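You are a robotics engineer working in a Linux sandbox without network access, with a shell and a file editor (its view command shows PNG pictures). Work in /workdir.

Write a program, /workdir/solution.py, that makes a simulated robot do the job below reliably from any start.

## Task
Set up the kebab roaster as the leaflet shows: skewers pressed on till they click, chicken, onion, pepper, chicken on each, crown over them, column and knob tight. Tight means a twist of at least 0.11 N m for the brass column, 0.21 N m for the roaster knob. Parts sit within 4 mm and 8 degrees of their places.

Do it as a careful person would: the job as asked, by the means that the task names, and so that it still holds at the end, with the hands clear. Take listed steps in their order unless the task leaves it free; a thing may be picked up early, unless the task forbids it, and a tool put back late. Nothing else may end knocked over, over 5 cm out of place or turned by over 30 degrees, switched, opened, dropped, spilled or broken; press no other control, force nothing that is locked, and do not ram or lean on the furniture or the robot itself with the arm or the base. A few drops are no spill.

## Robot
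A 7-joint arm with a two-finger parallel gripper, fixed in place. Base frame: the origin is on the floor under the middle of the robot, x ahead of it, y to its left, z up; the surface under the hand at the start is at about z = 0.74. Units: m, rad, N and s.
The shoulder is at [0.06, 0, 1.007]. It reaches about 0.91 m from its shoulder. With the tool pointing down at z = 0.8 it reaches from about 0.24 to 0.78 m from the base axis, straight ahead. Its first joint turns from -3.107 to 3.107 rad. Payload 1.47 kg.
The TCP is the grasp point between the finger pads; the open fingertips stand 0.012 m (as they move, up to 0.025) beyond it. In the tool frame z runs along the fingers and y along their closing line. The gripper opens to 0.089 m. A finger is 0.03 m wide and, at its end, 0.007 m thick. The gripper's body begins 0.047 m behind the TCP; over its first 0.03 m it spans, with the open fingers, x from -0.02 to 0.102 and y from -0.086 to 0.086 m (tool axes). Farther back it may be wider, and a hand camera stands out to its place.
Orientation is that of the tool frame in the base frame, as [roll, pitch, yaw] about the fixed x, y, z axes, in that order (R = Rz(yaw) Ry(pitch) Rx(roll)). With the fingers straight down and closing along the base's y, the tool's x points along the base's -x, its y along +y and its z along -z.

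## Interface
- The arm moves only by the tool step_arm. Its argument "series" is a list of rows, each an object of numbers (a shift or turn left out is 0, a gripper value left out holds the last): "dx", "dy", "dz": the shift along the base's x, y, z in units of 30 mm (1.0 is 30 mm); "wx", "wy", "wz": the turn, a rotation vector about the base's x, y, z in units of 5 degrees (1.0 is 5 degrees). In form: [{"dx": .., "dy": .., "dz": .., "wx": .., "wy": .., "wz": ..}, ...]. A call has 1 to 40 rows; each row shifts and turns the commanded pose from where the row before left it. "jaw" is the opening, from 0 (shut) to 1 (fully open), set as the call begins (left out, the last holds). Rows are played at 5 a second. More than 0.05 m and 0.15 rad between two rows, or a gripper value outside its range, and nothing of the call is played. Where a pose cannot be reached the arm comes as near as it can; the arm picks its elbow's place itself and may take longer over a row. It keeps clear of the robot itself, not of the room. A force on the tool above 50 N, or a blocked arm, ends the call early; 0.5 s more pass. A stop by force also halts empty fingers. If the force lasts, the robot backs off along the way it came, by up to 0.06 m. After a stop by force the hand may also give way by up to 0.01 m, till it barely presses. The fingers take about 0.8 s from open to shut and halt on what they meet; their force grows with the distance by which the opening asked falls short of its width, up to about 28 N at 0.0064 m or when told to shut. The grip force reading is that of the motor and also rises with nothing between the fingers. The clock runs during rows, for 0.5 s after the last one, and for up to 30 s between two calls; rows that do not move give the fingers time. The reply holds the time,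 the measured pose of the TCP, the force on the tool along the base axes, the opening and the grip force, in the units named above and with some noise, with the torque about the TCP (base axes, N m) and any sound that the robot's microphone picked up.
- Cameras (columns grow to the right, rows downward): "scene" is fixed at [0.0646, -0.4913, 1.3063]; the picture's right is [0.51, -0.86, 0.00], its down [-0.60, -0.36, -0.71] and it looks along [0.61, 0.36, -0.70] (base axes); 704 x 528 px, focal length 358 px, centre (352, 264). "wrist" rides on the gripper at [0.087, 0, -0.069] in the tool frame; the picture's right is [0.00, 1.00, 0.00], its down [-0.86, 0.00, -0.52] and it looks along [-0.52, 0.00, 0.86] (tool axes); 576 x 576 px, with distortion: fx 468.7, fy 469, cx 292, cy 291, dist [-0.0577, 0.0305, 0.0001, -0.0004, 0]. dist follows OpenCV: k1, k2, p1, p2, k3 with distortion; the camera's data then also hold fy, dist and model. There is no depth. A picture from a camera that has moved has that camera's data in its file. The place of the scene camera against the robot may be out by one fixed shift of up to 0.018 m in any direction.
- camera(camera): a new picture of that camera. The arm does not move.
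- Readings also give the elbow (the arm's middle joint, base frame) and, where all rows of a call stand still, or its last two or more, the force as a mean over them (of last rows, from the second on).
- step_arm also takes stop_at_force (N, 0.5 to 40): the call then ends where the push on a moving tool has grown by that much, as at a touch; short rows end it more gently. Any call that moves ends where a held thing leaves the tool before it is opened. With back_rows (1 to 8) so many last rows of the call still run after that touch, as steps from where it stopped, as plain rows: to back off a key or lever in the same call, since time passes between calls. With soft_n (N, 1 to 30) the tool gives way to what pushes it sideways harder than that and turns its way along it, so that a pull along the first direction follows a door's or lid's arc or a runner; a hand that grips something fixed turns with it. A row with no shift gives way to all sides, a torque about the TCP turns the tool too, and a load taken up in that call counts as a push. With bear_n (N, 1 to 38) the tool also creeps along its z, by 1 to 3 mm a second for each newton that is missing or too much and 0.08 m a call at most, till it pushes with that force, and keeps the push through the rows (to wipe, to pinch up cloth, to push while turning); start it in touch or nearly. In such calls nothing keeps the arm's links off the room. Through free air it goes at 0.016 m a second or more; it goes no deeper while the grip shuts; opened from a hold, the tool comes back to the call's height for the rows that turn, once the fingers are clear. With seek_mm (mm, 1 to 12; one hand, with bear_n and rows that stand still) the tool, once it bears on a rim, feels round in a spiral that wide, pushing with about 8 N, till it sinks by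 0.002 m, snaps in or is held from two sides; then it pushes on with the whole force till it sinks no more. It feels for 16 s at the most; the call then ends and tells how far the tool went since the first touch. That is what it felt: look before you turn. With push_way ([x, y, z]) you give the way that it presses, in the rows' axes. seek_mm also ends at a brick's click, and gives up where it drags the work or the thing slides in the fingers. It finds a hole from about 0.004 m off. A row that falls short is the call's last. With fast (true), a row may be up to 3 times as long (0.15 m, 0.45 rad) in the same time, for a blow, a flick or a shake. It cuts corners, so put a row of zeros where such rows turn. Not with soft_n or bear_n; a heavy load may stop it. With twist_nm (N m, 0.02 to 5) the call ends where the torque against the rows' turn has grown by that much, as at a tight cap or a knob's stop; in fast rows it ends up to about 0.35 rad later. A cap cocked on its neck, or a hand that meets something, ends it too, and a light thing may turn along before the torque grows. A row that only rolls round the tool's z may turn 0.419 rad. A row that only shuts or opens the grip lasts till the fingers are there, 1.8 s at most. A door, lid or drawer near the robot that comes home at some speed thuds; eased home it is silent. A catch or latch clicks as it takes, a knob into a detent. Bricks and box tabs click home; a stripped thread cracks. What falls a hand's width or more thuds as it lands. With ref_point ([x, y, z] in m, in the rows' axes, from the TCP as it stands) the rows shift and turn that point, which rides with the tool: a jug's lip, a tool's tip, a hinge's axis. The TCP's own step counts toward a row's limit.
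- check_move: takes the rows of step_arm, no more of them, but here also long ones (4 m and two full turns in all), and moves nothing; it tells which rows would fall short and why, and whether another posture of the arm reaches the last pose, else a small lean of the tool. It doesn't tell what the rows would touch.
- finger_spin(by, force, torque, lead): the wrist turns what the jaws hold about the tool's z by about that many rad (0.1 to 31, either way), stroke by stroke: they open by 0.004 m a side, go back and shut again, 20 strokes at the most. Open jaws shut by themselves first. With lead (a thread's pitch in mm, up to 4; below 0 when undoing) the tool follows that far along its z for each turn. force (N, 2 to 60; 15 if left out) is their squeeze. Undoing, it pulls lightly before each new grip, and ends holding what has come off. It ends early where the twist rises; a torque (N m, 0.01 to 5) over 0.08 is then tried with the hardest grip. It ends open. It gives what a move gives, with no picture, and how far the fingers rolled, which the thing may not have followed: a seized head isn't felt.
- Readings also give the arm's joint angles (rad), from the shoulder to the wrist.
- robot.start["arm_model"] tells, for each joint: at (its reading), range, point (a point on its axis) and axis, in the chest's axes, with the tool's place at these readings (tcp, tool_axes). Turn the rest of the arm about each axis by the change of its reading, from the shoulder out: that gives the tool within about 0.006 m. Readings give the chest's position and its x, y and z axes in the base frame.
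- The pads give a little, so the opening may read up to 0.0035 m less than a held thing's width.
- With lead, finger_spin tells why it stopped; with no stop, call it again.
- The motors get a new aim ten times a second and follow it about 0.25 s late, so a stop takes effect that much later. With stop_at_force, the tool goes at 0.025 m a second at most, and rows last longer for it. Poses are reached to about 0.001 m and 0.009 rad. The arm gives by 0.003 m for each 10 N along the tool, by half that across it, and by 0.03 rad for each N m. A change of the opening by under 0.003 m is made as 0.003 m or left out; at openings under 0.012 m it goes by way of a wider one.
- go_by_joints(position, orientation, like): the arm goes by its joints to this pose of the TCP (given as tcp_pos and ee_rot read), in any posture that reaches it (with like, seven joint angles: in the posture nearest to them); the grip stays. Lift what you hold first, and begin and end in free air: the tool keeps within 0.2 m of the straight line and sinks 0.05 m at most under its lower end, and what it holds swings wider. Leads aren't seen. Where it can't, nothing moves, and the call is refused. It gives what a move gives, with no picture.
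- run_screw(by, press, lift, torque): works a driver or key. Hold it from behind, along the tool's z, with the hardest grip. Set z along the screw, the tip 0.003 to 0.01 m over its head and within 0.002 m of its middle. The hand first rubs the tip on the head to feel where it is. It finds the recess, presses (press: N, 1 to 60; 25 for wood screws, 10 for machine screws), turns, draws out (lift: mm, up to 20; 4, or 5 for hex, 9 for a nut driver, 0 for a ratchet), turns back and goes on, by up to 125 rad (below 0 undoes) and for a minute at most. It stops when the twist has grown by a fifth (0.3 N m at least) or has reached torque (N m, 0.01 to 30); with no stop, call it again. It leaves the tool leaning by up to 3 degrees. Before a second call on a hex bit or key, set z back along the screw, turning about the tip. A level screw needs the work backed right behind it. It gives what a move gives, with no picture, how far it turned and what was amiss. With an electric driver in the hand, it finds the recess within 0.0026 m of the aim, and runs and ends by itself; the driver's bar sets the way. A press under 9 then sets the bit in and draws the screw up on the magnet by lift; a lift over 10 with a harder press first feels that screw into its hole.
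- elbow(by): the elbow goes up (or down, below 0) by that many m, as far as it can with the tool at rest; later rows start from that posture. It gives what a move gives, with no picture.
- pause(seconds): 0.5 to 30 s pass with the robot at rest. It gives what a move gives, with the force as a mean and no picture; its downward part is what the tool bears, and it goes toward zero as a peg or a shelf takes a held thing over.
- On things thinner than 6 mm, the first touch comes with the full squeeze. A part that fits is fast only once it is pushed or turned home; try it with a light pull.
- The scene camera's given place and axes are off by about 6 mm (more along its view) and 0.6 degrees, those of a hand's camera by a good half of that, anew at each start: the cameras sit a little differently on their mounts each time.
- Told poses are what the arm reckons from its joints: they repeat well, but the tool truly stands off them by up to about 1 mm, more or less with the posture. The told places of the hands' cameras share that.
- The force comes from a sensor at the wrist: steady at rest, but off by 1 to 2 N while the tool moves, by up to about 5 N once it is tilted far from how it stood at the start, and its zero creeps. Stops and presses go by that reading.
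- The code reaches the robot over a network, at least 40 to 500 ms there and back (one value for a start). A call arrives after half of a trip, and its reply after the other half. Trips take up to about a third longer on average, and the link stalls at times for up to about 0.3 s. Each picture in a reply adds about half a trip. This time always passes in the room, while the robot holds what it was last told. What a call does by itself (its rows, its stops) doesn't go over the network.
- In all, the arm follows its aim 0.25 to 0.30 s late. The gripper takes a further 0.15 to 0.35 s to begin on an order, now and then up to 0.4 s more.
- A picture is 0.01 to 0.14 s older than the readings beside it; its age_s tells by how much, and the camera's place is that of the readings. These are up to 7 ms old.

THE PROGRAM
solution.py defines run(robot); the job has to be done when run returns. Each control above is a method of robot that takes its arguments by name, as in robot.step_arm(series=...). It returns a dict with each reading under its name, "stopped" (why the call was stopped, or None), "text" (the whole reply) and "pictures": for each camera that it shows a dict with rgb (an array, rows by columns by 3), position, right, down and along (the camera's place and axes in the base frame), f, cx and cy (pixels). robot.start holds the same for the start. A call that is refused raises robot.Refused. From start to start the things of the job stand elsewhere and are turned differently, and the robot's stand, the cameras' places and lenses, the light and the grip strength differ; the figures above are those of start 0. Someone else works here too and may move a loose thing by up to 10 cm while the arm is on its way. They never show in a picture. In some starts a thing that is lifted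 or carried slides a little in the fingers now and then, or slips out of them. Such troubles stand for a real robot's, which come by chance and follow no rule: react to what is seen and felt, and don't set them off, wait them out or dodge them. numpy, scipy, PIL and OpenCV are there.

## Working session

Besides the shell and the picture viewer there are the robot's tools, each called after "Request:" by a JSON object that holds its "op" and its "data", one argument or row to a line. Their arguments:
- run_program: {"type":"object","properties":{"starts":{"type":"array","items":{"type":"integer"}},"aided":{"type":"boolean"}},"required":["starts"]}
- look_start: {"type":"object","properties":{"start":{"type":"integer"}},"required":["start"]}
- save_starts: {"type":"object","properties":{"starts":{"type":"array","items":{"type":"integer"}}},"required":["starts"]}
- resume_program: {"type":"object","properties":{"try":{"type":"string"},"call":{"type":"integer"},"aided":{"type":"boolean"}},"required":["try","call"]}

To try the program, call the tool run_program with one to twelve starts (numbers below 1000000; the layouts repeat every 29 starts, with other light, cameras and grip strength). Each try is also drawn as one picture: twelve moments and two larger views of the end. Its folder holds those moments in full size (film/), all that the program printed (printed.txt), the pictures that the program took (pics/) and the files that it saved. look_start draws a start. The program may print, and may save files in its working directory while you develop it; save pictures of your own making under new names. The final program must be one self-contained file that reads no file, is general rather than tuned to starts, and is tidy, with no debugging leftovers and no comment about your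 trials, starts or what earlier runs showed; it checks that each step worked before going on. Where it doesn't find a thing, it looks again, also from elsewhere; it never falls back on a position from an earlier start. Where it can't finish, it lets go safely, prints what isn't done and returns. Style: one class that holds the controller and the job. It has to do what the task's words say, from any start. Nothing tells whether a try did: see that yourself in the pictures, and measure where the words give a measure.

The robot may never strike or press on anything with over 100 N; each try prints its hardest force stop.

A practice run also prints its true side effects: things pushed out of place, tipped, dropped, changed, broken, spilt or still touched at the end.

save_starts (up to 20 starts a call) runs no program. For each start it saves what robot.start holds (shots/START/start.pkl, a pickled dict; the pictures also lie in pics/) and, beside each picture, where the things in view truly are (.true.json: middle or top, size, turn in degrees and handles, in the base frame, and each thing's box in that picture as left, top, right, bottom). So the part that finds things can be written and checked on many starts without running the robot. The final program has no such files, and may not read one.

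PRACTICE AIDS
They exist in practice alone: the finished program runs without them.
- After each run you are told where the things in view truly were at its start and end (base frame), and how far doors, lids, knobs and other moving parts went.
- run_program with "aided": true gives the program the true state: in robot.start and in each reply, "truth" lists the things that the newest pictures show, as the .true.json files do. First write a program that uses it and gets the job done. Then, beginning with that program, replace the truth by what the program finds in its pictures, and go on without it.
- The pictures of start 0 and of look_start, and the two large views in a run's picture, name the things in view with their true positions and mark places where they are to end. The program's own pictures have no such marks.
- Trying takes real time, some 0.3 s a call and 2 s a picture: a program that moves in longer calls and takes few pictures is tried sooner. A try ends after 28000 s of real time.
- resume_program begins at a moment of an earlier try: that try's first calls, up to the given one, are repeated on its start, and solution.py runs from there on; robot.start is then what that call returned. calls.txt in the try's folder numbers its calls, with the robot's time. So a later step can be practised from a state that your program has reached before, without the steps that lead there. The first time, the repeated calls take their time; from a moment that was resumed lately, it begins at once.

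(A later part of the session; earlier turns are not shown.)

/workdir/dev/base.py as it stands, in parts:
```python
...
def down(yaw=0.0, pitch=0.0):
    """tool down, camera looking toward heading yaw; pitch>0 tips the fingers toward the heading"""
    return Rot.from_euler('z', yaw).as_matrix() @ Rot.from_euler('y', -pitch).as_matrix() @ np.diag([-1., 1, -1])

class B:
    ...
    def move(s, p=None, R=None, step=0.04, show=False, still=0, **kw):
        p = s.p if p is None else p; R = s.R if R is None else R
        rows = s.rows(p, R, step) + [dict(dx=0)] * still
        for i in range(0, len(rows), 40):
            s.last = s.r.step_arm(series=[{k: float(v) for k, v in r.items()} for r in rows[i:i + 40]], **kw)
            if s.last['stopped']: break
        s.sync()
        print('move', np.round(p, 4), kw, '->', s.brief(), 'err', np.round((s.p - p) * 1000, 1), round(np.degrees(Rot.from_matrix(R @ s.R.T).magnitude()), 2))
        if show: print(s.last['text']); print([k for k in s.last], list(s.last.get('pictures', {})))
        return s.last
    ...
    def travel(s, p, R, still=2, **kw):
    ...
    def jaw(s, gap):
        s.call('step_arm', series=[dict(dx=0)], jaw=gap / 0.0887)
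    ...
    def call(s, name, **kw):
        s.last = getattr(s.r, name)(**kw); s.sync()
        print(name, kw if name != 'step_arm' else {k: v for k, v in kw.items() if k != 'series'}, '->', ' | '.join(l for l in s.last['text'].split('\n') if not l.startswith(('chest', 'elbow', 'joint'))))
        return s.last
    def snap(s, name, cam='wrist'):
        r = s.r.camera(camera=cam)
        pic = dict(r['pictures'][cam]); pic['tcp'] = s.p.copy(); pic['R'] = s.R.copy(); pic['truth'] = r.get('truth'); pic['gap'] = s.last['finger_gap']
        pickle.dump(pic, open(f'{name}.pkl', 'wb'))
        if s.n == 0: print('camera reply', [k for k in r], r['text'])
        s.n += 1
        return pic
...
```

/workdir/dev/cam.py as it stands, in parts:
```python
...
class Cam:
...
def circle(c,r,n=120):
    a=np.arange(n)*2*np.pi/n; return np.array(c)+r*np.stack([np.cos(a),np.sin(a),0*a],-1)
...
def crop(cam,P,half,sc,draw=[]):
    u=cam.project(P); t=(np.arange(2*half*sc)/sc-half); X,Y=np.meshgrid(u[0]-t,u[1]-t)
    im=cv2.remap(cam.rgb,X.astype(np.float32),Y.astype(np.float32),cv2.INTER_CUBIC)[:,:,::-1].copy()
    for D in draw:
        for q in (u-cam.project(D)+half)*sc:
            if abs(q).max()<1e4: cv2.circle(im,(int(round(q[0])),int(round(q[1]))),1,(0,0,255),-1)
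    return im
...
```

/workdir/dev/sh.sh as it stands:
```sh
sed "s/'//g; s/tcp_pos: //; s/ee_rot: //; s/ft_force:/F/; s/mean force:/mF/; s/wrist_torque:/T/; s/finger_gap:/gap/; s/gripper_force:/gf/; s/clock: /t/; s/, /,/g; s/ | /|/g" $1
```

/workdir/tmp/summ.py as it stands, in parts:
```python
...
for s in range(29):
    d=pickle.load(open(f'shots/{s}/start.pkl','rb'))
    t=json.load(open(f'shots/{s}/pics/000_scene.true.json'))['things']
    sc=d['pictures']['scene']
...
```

View /workdir/tmp/a.png

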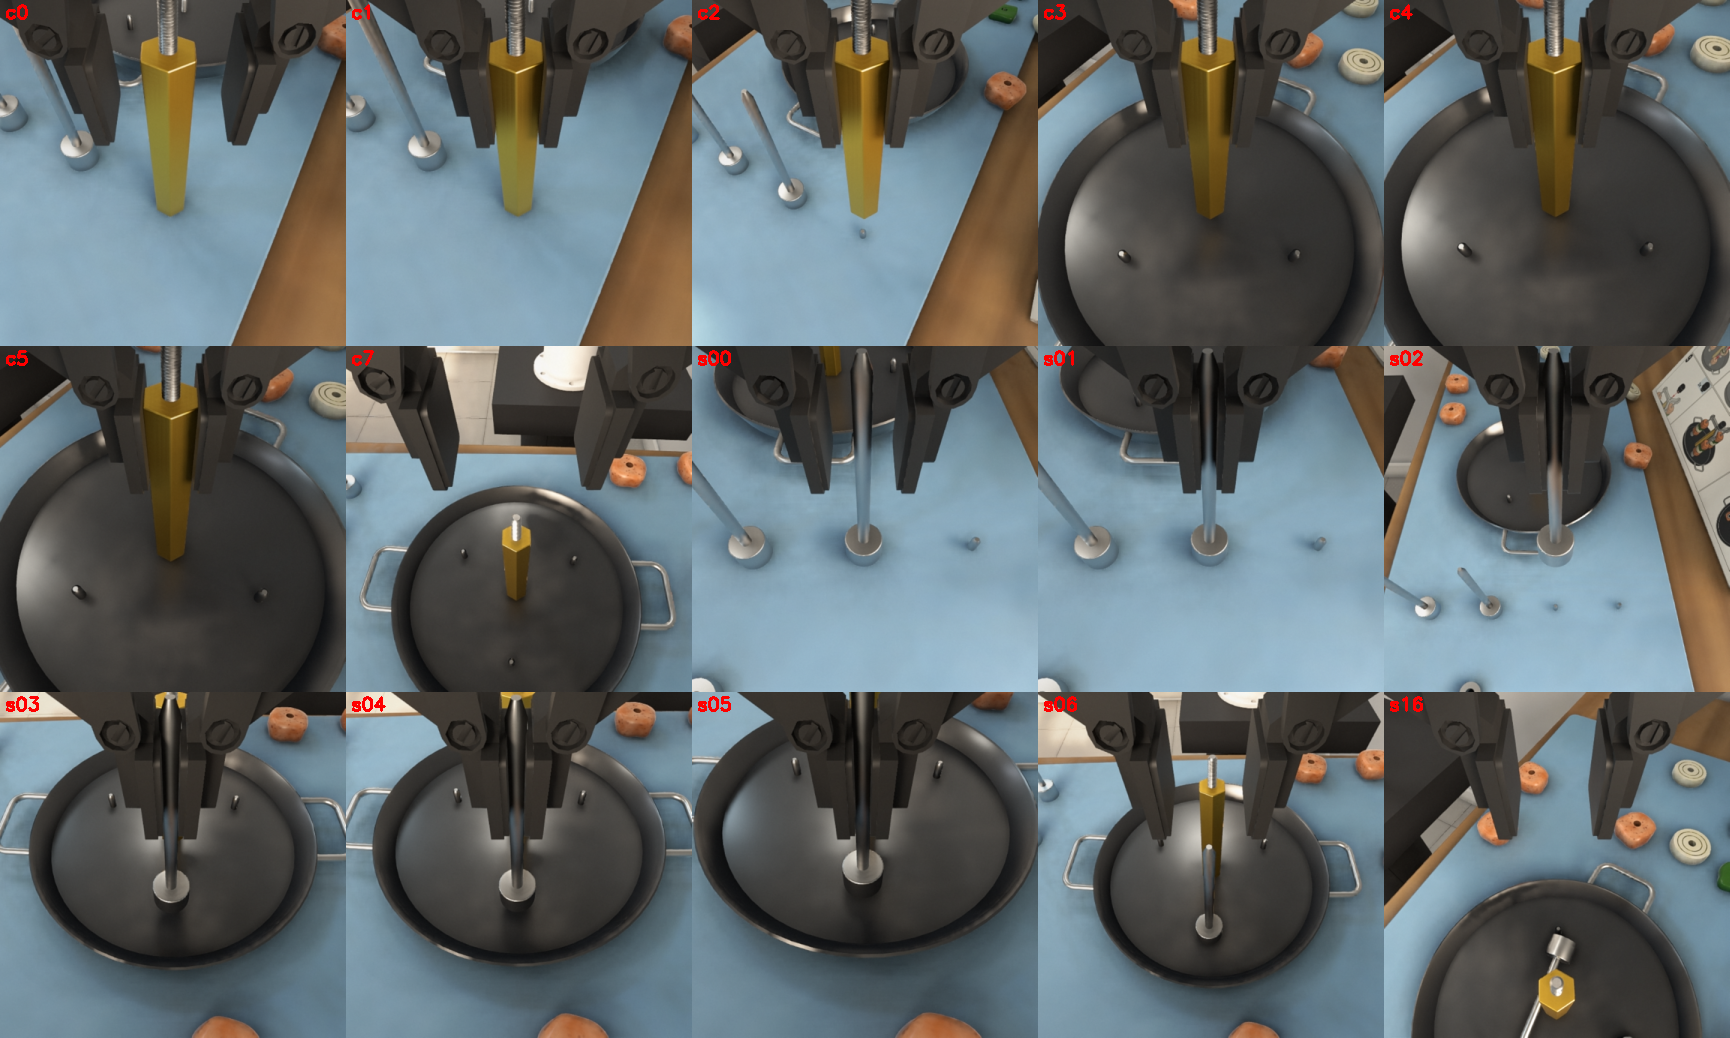

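```bash
cd /workdir
mkdir -p src && cat > src/a_head.py <<'E'
"""Sets up the kebab roaster: column, skewers, four layers of food, crown and knob."""
from types import SimpleNamespace as Item

import cv2
import numpy as np
from scipy import ndimage
from scipy.optimize import least_squares, minimize
from scipy.spatial.transform import Rotation

UP = np.array([0.0, 0.0, 1.0])

# The work place. Board axes: u leads away from the robot, v to its left.
BOARD_Z = 0.754
TABLE_Z = 0.739
BOARD_HALF = np.array([0.180, 0.415])

RIM_R, RIM_Z = 0.1155, BOARD_Z + 0.022


def turn(vector):
    return Rotation.from_rotvec(vector).as_matrix()


def turn_between(start, end):
    return Rotation.from_matrix(end @ start.T).as_rotvec()


def unit(vector):
    return vector / (np.linalg.norm(vector, axis=-1, keepdims=True) + 1e-12)


def level(angle):
    """The level unit vector of each compass angle."""
    angle = np.asarray(angle, float)
    return np.stack([np.cos(angle), np.sin(angle), np.zeros_like(angle)], -1)


def wrap(angle, period=2 * np.pi):
    return (angle + period / 2) % period - period / 2


def at_height(point, z):
    return np.array([point[0], point[1], z])


def make_view(picture, mount=np.zeros(6)):
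    left, _, right = np.linalg.svd(np.array([picture['right'], picture['down'], picture['along']]).T)
    view = Item(rgb=np.asarray(picture['rgb'], np.float32), told_axes=left @ right,
                told_place=np.array(picture['position'], float),
                focal=np.array([picture['f'], picture.get('fy', picture['f'])], float),
                centre=np.array([picture['cx'], picture['cy']], float),
                dist=np.array(picture.get('dist', np.zeros(5)), float))
    view.valid = np.ones(view.rgb.shape[:2], np.float32)
    return remount(view, mount)


def remount(view, mount):
    view.place = view.told_place + view.told_axes @ mount[:3]
    view.axes = view.told_axes @ turn(mount[3:])
    return view


def project(view, points):
    local = (points - view.place) @ view.axes
    depth = np.maximum(local[..., 2], 1e-3)
    x, y = np.clip(local[..., 0] / depth, -3, 3), np.clip(local[..., 1] / depth, -3, 3)
    k1, k2, p1, p2, k3 = view.dist
    r2 = x * x + y * y
    gain = 1 + r2 * (k1 + r2 * (k2 + r2 * k3))
    return np.stack([x * gain + 2 * p1 * x * y + p2 * (r2 + 2 * x * x),
                     y * gain + 2 * p2 * x * y + p1 * (r2 + 2 * y * y)], -1) * view.focal + view.centre


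def sample(image, pixels):
    """The image's values at any array of pixel places; zero outside."""
    flat = pixels.reshape(-1, 2).astype(np.float32)
    count, width = len(flat), 1024
    flat = np.concatenate([flat, np.zeros((-count % width, 2), np.float32)]).reshape(-1, width, 2)
    values = cv2.remap(image, flat, None, cv2.INTER_LINEAR)
    return values.reshape((-1,) + image.shape[2:])[:count].reshape(pixels.shape[:-1] + image.shape[2:])


def grid(centre, half, step, yaw=0.0):
    """A level grid of points round a centre; its first index runs along the yaw."""
    a, b = (np.arange(-round(h / step), round(h / step) + 1) * step for h in np.broadcast_to(half, 2))
    return centre + a[:, None, None] * level(yaw) + b[None, :, None] * level(yaw + np.pi / 2)


def blueness(rgb):
    return (rgb[..., 2] - rgb[..., 0]) / (rgb[..., 2] + rgb[..., 0] + 20)


def find_board(views):
    """The blue rectangle with a border that is not blue, to about a centimetre."""
    step, best = 0.006, Item(score=-np.inf)
    inner = tuple(int(2 * h / step) | 1 for h in BOARD_HALF[::-1])
    outer = tuple(n + 12 for n in inner)
    votes = [np.clip((blueness(cv2.GaussianBlur(v.rgb, (0, 0), 1)) - 0.06) / 0.03, -1, 1) * v.valid for v in views]
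    for yaw in np.radians(np.arange(-90, 90, 1.5)):
        points = grid(np.array([0.06, 0, BOARD_Z]), 1.1, step, yaw)
        plan = np.clip(sum(sample(vote, project(v, points)) for v, vote in zip(views, votes)), -1, 1)
        inside, whole = (cv2.boxFilter(plan, -1, size, normalize=False) for size in (inner, outer))
        score = inside / np.prod(inner) - (whole - inside) / (np.prod(outer) - np.prod(inner))
        score[np.linalg.norm(points[..., :2] - [0.06, 0], axis=-1) > 0.8] = -2
        cell = np.unravel_index(score.argmax(), score.shape)
        if score[cell] > best.score:
            facing = (points[cell] - [0.06, 0, 0]) @ level(yaw) > 0
            best = Item(score=score[cell], place=points[cell], yaw=yaw if facing else yaw + np.pi)
    return best
E
cat > tmp/t1.py <<'E'
import sys,json,pickle,time; sys.path.insert(0,'src')
from a_head import *
np.set_printoptions(precision=3,suppress=True,linewidth=200)
ims=[]
for s in range(29):
    d=pickle.load(open(f'shots/{s}/start.pkl','rb')); v=make_view(d['pictures']['scene'])
    T=json.load(open(f'shots/{s}/pics/000_scene.true.json'))['things']
    t=time.time(); b=find_board([v]); t=time.time()-t
    sk=[x for x in T if 'skewer' in x['name']][0]; pp=[x for x in T if 'pepper' in x['name']][2]
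    L=lambda p:(turn(UP*b.yaw).T@(np.array(p)-b.place))[:2]
    print(s,round(b.score,2),b.place,round(np.degrees(b.yaw)-sk['yaw']-90,1),L(sk['centre']),L(pp['centre']),'pan',L(T[0]['centre']),round(t,1))
    P=grid(b.place-0.3*level(b.yaw+np.pi/2)+UP*0.01,[0.25,0.2],0.002,b.yaw)
    im=sample(v.rgb,project(v,P))[::-1,::-1,::-1].astype(np.uint8).copy(); cv2.putText(im,str(s),(5,18),0,0.6,(0,0,255),2); ims.append(im)
ims.append(ims[0]*0)
cv2.imwrite('tmp/a.png',np.vstack([np.hstack(ims[i:i+10]) for i in range(0,30,10)]))
E
python3 tmp/t1.py
cat > dev/e4.py <<'E'
def run(robot):
    b = B(robot); pi = np.pi
    b.travel([0.45, -0.06, 1.05], down(pi), still=0)
    b.call('go_by_joints', position=[0.45, -0.06, 1.05], orientation=list(Rot.from_matrix(down(pi)).as_euler('xyz')), like=[-0.15, -0.3, 0, 2.1, 0, 1.35, 0])
    a = np.arctan2(0.3633, 0.6135); p = np.array([0.0646 + 0.3 * np.cos(a), -0.4913 + 0.3 * np.sin(a), 1.04])
    b.travel(p, down(a + pi)); b.snap('front1', 'scene'); b.snap('w1')
    b.jaw(0.055); b.snap('front2', 'scene'); b.snap('w2')
    b.jaw(0.02); b.snap('front3', 'scene'); b.snap('w3')
    b.travel(p, down(a + pi / 2)); b.snap('side', 'scene')
    b.travel(p, down(a)); b.snap('back', 'scene')
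    b.travel([0.45, 0.2, 1.1], down(pi / 2, 0.3), jaw=1); b.snap('wall1')
    b.travel([0.25, 0.3, 1.1], down(pi / 2 + 0.5, 0.0)); b.snap('wall2')
    b.travel([0.25, 0.35, 1.0], down(pi, 0.0)); b.snap('wall3')
E
cat dev/base.py dev/e4.py > solution.py
```

```text
0 1.39 [ 0.47  -0.073  0.754] 0.5 [-0.127 -0.211] [0.116 0.353] pan [-0.    -0.007] 1.6
1 1.46 [0.522 0.024 0.754] 0.0 [-0.138 -0.209] [0.105 0.356] pan [-0.012 -0.004] 1.6
2 1.49 [0.34  0.365 0.754] 0.0 [-0.108 -0.203] [0.132 0.364] pan [ 0.086 -0.016] 1.8
3 1.12 [0.399 0.348 0.754] 0.0 [-0.095 -0.196] [0.145 0.369] pan [0.031 0.009] 1.5
4 1.47 [0.332 0.399 0.754] -1.0 [-0.13  -0.198] [0.106 0.37 ] pan [-0.065  0.032] 1.7
5 1.41 [ 0.457 -0.026  0.754] 0.5 [-0.123 -0.214] [0.124 0.348] pan [ 0.005 -0.011] 1.7
6 1.39 [0.493 0.373 0.754] 0.0 [-0.122 -0.201] [0.117 0.366] pan [0.002 0.005] 1.7
7 1.47 [0.477 0.38  0.754] -0.5 [-0.117 -0.184] [0.116 0.384] pan [-0.027  0.018] 1.7
8 1.5 [0.357 0.458 0.754] 0.0 [-0.136 -0.207] [0.104 0.36 ] pan [ 0.035 -0.032] 1.7
9 1.49 [0.357 0.441 0.754] -1.0 [-0.113 -0.202] [0.118 0.368] pan [0.009 0.005] 1.7
10 1.51 [0.459 0.255 0.754] 0.0 [-0.11  -0.198] [0.133 0.366] pan [-0.005 -0.021] 1.7
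11 1.47 [0.374 0.373 0.754] 0.0 [-0.095 -0.198] [0.143 0.368] pan [0.029 0.007] 1.7
12 1.46 [0.382 0.314 0.754] 0.0 [-0.101 -0.208] [0.138 0.359] pan [ 0.077 -0.01 ] 1.8
13 1.5 [0.515 0.357 0.754] -1.5 [-0.126 -0.214] [0.095 0.359] pan [-0.008 -0.005] 1.8
14 1.41 [0.408 0.314 0.754] 0.0 [-0.121 -0.219] [0.12  0.347] pan [-0.037 -0.055] 1.7
15 1.47 [0.416 0.305 0.754] 0.0 [-0.121 -0.207] [0.12  0.359] pan [0.027 0.011] 1.7
16 1.44 [0.404 0.31  0.754] -1.0 [-0.112 -0.224] [0.123 0.344] pan [-0.05  -0.009] 1.8
17 1.48 [0.489 0.369 0.754] 0.0 [-0.116 -0.201] [0.123 0.366] pan [0.057 0.002] 1.7
18 1.44 [0.463 0.344 0.754] 0.0 [-0.12  -0.201] [0.118 0.367] pan [0.004 0.005] 1.8
19 1.47 [ 0.463 -0.049  0.754] -0.5 [-0.114 -0.189] [0.124 0.377] pan [0.01  0.016] 1.4
20 1.2 [0.378 0.327 0.754] -0.5 [-0.105 -0.198] [0.13 0.37] pan [0.019 0.007] 1.8
21 1.44 [0.378 0.412 0.754] 0.0 [-0.123 -0.179] [0.114 0.389] pan [-0.068  0.061] 1.7
22 1.42 [0.468 0.006 0.754] 0.0 [-0.128 -0.191] [0.112 0.375] pan [0.032 0.017] 1.7
23 1.51 [ 0.492 -0.036  0.754] -1.0 [-0.095 -0.201] [0.139 0.368] pan [0.028 0.005] 1.7
24 1.49 [0.421 0.319 0.754] 0.5 [-0.131 -0.181] [0.113 0.384] pan [-0.004  0.023] 1.7
25 1.43 [0.567 0.101 0.754] -1.5 [-0.121 -0.239] [0.105 0.333] pan [ 0.046 -0.044] 1.7
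26 1.51 [ 0.432 -0.162  0.754] 0.0 [-0.097 -0.187] [0.141 0.379] pan [0.027 0.018] 1.7
27 1.44 [ 0.46  -0.077  0.754] -0.5 [-0.117 -0.218] [0.12  0.349] pan [ 0.006 -0.012] 1.7
28 1.51 [0.327 0.386 0.754] 0.0 [-0.111 -0.225] [0.125 0.343] pan [ 0.012 -0.02 ] 1.8
```

View /workdir/tmp/a.png

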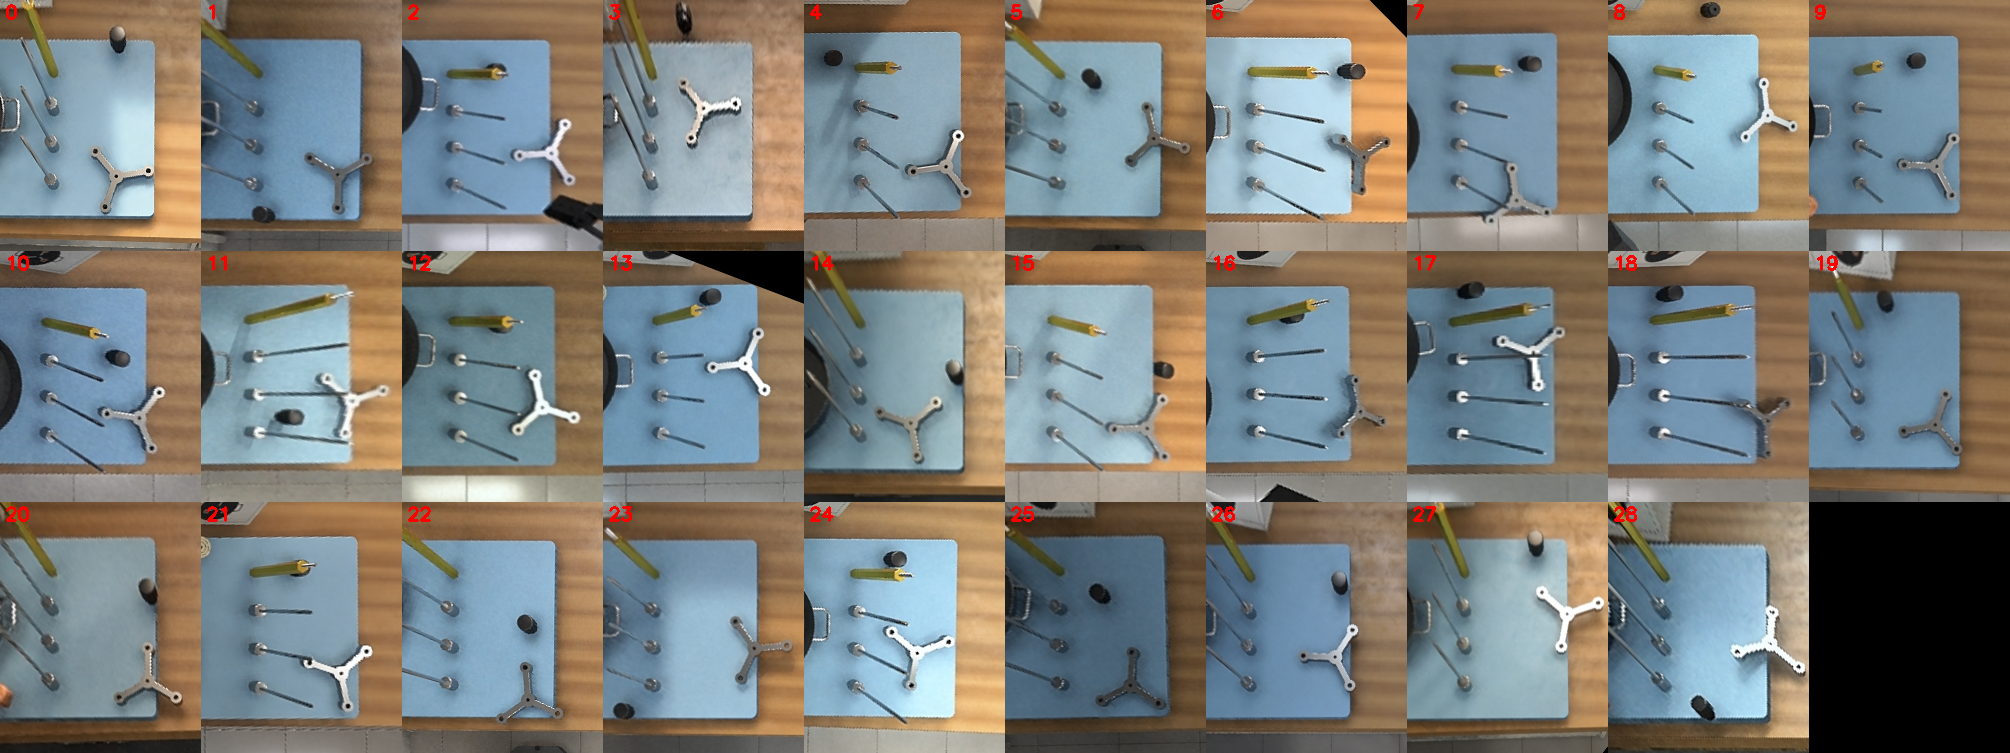

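Request:
{"op": "run_program", "data": {
  "starts": [0],
  "aided": true
}}

```text
start 0: the program ran to its end; ended at 32 s after 21 calls; force stops 0; side effects: none; picture: runs/006_start0/film.png
truly, at the start (base frame, m): roaster pan middle [0.47, -0.08, 0.766], turned -89.0 degrees; chicken chunk middle [0.407, 0.196, 0.765], turned 10.0 degrees; onion round middle [0.646, 0.134, 0.756], turned -99.0 degrees; green pepper chunk middle [0.58, 0.127, 0.759], turned -89.0 degrees; chicken chunk middle [0.629, -0.05, 0.765], turned -20.0 degrees; chicken chunk middle [0.306, 0.143, 0.765], turned 177.0 degrees; onion round middle [0.522, 0.143, 0.76], turned 108.0 degrees; green pepper chunk middle [0.578, 0.205, 0.759], turned -89.0 degrees; chicken chunk middle [0.457, 0.13, 0.765], turned -115.0 degrees; chicken chunk middle [0.314, 0.053, 0.765], turned 76.0 degrees; onion round middle [0.487, 0.265, 0.76], turned 7.0 degrees; green pepper chunk middle [0.577, 0.283, 0.759], turned -89.0 degrees; chicken chunk middle [0.408, 0.356, 0.759], turned 19.0 degrees; three-armed crown middle [0.366, -0.433, 0.759], turned -169.0 degrees; upright skewer middle [0.349, -0.288, 0.821], turned -89.0 degrees; upright skewer middle [0.424, -0.287, 0.821], turned -89.0 degrees
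truly, at the end (base frame, m): roaster pan middle [0.47, -0.08, 0.766], turned -89.0 degrees; chicken chunk middle [0.407, 0.196, 0.765], turned 10.0 degrees; onion round middle [0.646, 0.134, 0.756], turned -99.0 degrees; green pepper chunk middle [0.58, 0.127, 0.759], turned -89.0 degrees; chicken chunk middle [0.629, -0.05, 0.765], turned -20.0 degrees; chicken chunk middle [0.306, 0.143, 0.765], turned 177.0 degrees; onion round middle [0.522, 0.143, 0.76], turned 108.0 degrees; green pepper chunk middle [0.578, 0.205, 0.759], turned -89.0 degrees; chicken chunk middle [0.457, 0.13, 0.765], turned -115.0 degrees; chicken chunk middle [0.314, 0.053, 0.765], turned 76.0 degrees; onion round middle [0.487, 0.265, 0.76], turned 7.0 degrees; green pepper chunk middle [0.577, 0.283, 0.759], turned -89.0 degrees; chicken chunk middle [0.408, 0.356, 0.759], turned 19.0 degrees; three-armed crown middle [0.366, -0.433, 0.759], turned -169.0 degrees; upright skewer middle [0.349, -0.288, 0.821], turned -89.0 degrees; upright skewer middle [0.424, -0.287, 0.821], turned -89.0 degrees
on': [0.45, -0.06, 1.05], 'orientation': [np.float64(3.141592653589793), np.float64(0.0), np.float64(-2.220446049250313e-16)], 'like': [-0.15, -0.3, 0, 2.1, 0, 1.35, 0]} -> clock: 7.0 | tcp_pos: [0.4502, -0.06, 1.0496] | ee_rot: [-3.14, -0.002, 0.0] | ft_force: [0.1, -0.2, 0.5] | wrist_torque: [0.01, 0.01, 0.0] | finger_gap: 0.0887 | gripper_force: 0.1
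travel [ 0.3227 -0.3384  1.04  ] {} -> {'clock': 9.8, 'tcp_pos': [0.3223, -0.3384, 1.0402], 'ft_force': [0.1, -0.1, 0.0], 'mean force': [-0.25, -0.6, 0.12], 'wrist_torque': [0.0, 0.02, 0.0], 'finger_gap': 0.0887, 'gripper_force': 0.1} err [-0.4  0.   0.2] 0.39
camera reply ['stopped', 'text', 'taken', 'truth', 'pictures'] taken
step_arm {'jaw': 0.6200676437429538} -> clock: 11.9 | tcp_pos: [0.3222, -0.3386, 1.0403] | ee_rot: [3.136, 0.005, 0.537] | ft_force: [0.1, -0.1, 0.0] | mean force: [0.06, -0.18, 0.05] | wrist_torque: [0.02, 0.01, 0.0] | finger_gap: 0.0548 | gripper_force: 0.2
step_arm {'jaw': 0.2254791431792559} -> clock: 14.1 | tcp_pos: [0.3222, -0.3386, 1.0403] | ee_rot: [3.136, 0.005, 0.537] | ft_force: [0.2, -0.1, 0.1] | mean force: [0.06, -0.19, 0.06] | wrist_torque: [0.0, 0.03, -0.01] | finger_gap: 0.02 | gripper_force: 0.0
travel [ 0.3227 -0.3384  1.04  ] {} -> {'clock': 18.0, 'tcp_pos': [0.3228, -0.3382, 1.0398], 'ft_force': [0.1, -0.1, -0.1], 'mean force': [0.11, -0.2, -0.09], 'wrist_torque': [0.02, 0.02, -0.01], 'finger_gap': 0.02, 'gripper_force': 0.0} err [ 0.1  0.2 -0.2] 0.42
travel [ 0.3227 -0.3384  1.04  ] {} -> {'clock': 21.7, 'tcp_pos': [0.3225, -0.3385, 1.0402], 'ft_force': [-0.1, -0.1, 0.1], 'mean force': [-0.09, -0.14, 0.01], 'wrist_torque': [0.02, 0.0, -0.02], 'finger_gap': 0.02, 'gripper_force': 0.1} err [-0.2 -0.1  0.2] 0.37
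travel [0.45 0.2  1.1 ] {'jaw': 1} -> {'clock': 25.9, 'tcp_pos': [0.4499, 0.2004, 1.1005], 'ft_force': [0.0, -0.2, 0.2], 'mean force': [0.02, 0.21, 0.33], 'wrist_torque': [0.01, -0.01, -0.01], 'finger_gap': 0.0887, 'gripper_force': 0.0} err [-0.1  0.4  0.5] 0.1
travel [0.25 0.3  1.1 ] {} -> {'clock': 28.6, 'tcp_pos': [0.2499, 0.2993, 1.0998], 'ft_force': [0.3, -0.3, -0.2], 'mean force': [-0.33, -0.08, 0.0], 'wrist_torque': [0.05, 0.05, -0.01], 'finger_gap': 0.0887, 'gripper_force': 0.1} err [-0.1 -0.7 -0.2] 0.23
travel [0.25 0.35 1.  ] {} -> {'clock': 31.6, 'tcp_pos': [0.2498, 0.3506, 1.0], 'ft_force': [0.3, 0.1, 0.1], 'mean force': [0.24, 0.0, 0.17], 'wrist_torque': [-0.02, 0.06, -0.01], 'finger_gap': 0.0887, 'gripper_force': 0.1} err [-0.2  0.6  0. ] 0.37
```

```bash
cd /workdir && cat > tmp/t2.py <<'E'
import sys,json,pickle,time; sys.path.insert(0,'src'); sys.path.insert(0,'dev')
from a_head import *
import cam as C
ims=[]
for s,(px,py) in {3:(684,20),8:(1709,10),15:(1163,369),14:(954,371),20:(147,590),27:(1536,543)}.items():
    d=pickle.load(open(f'shots/{s}/start.pkl','rb')); v=make_view(d['pictures']['scene']); b=find_board([v])
    P=grid(b.place-0.3*level(b.yaw+np.pi/2)+UP*0.01,[0.25,0.2],0.002,b.yaw)[::-1,::-1][py%251,px%201]
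    print(s,P,np.hypot(P[0]-0.06,P[1]))
    ims.append(C.crop(C.Cam(d['pictures']['scene']),P,20,7)[::-1,::-1])
top=np.hstack(ims)
ims=[]
for n,ax in (('front1',1),('front2',1),('front3',1),('side',0)):
    pic=pickle.load(open(f'runs/006_start0/{n}.pkl','rb')); v=make_view(pic)
    a=(np.arange(420)-210)*0.0006; z=(np.arange(400)-340)*0.0006
    P=pic['tcp']+a[None,:,None]*pic['R'][:,ax]+z[:,None,None]*pic['R'][:,2]
    im=np.clip(255*(sample(v.rgb,project(v,P))/255)**0.7,0,255)[:,:,::-1].astype(np.uint8).copy()
    for i in np.arange(-0.12,0.121,0.02):
        for j in np.arange(-0.2,0.03,0.02): cv2.circle(im,(int(210+i/0.0006),int(340+j/0.0006)),3 if abs(i)+abs(j)<1e-6 else 1,(0,0,255),-1)
    ims.append(im)
w=[cv2.resize(pickle.load(open(f'runs/006_start0/{n}.pkl','rb'))['rgb'][::-1,::-1,::-1],(420,420)) for n in ('wall1','wall2','wall3','w2')]
cv2.imwrite('tmp/a.png',np.vstack([top,np.hstack(ims),np.hstack(w)]))
E
python3 tmp/t2.py
```

```text
3 [0.7332 0.3111 0.764 ] 0.7415874864100661
8 [0.7332 0.4073 0.764 ] 0.7867909506342838
15 [0.7204 0.0212 0.764 ] 0.6607783289424677
14 [0.6978 0.0382 0.764 ] 0.6389522673877918
20 [0.7033 0.0921 0.764 ] 0.64982766946322
27 [ 0.6187 -0.4388  0.764 ] 0.7104055179965877
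```

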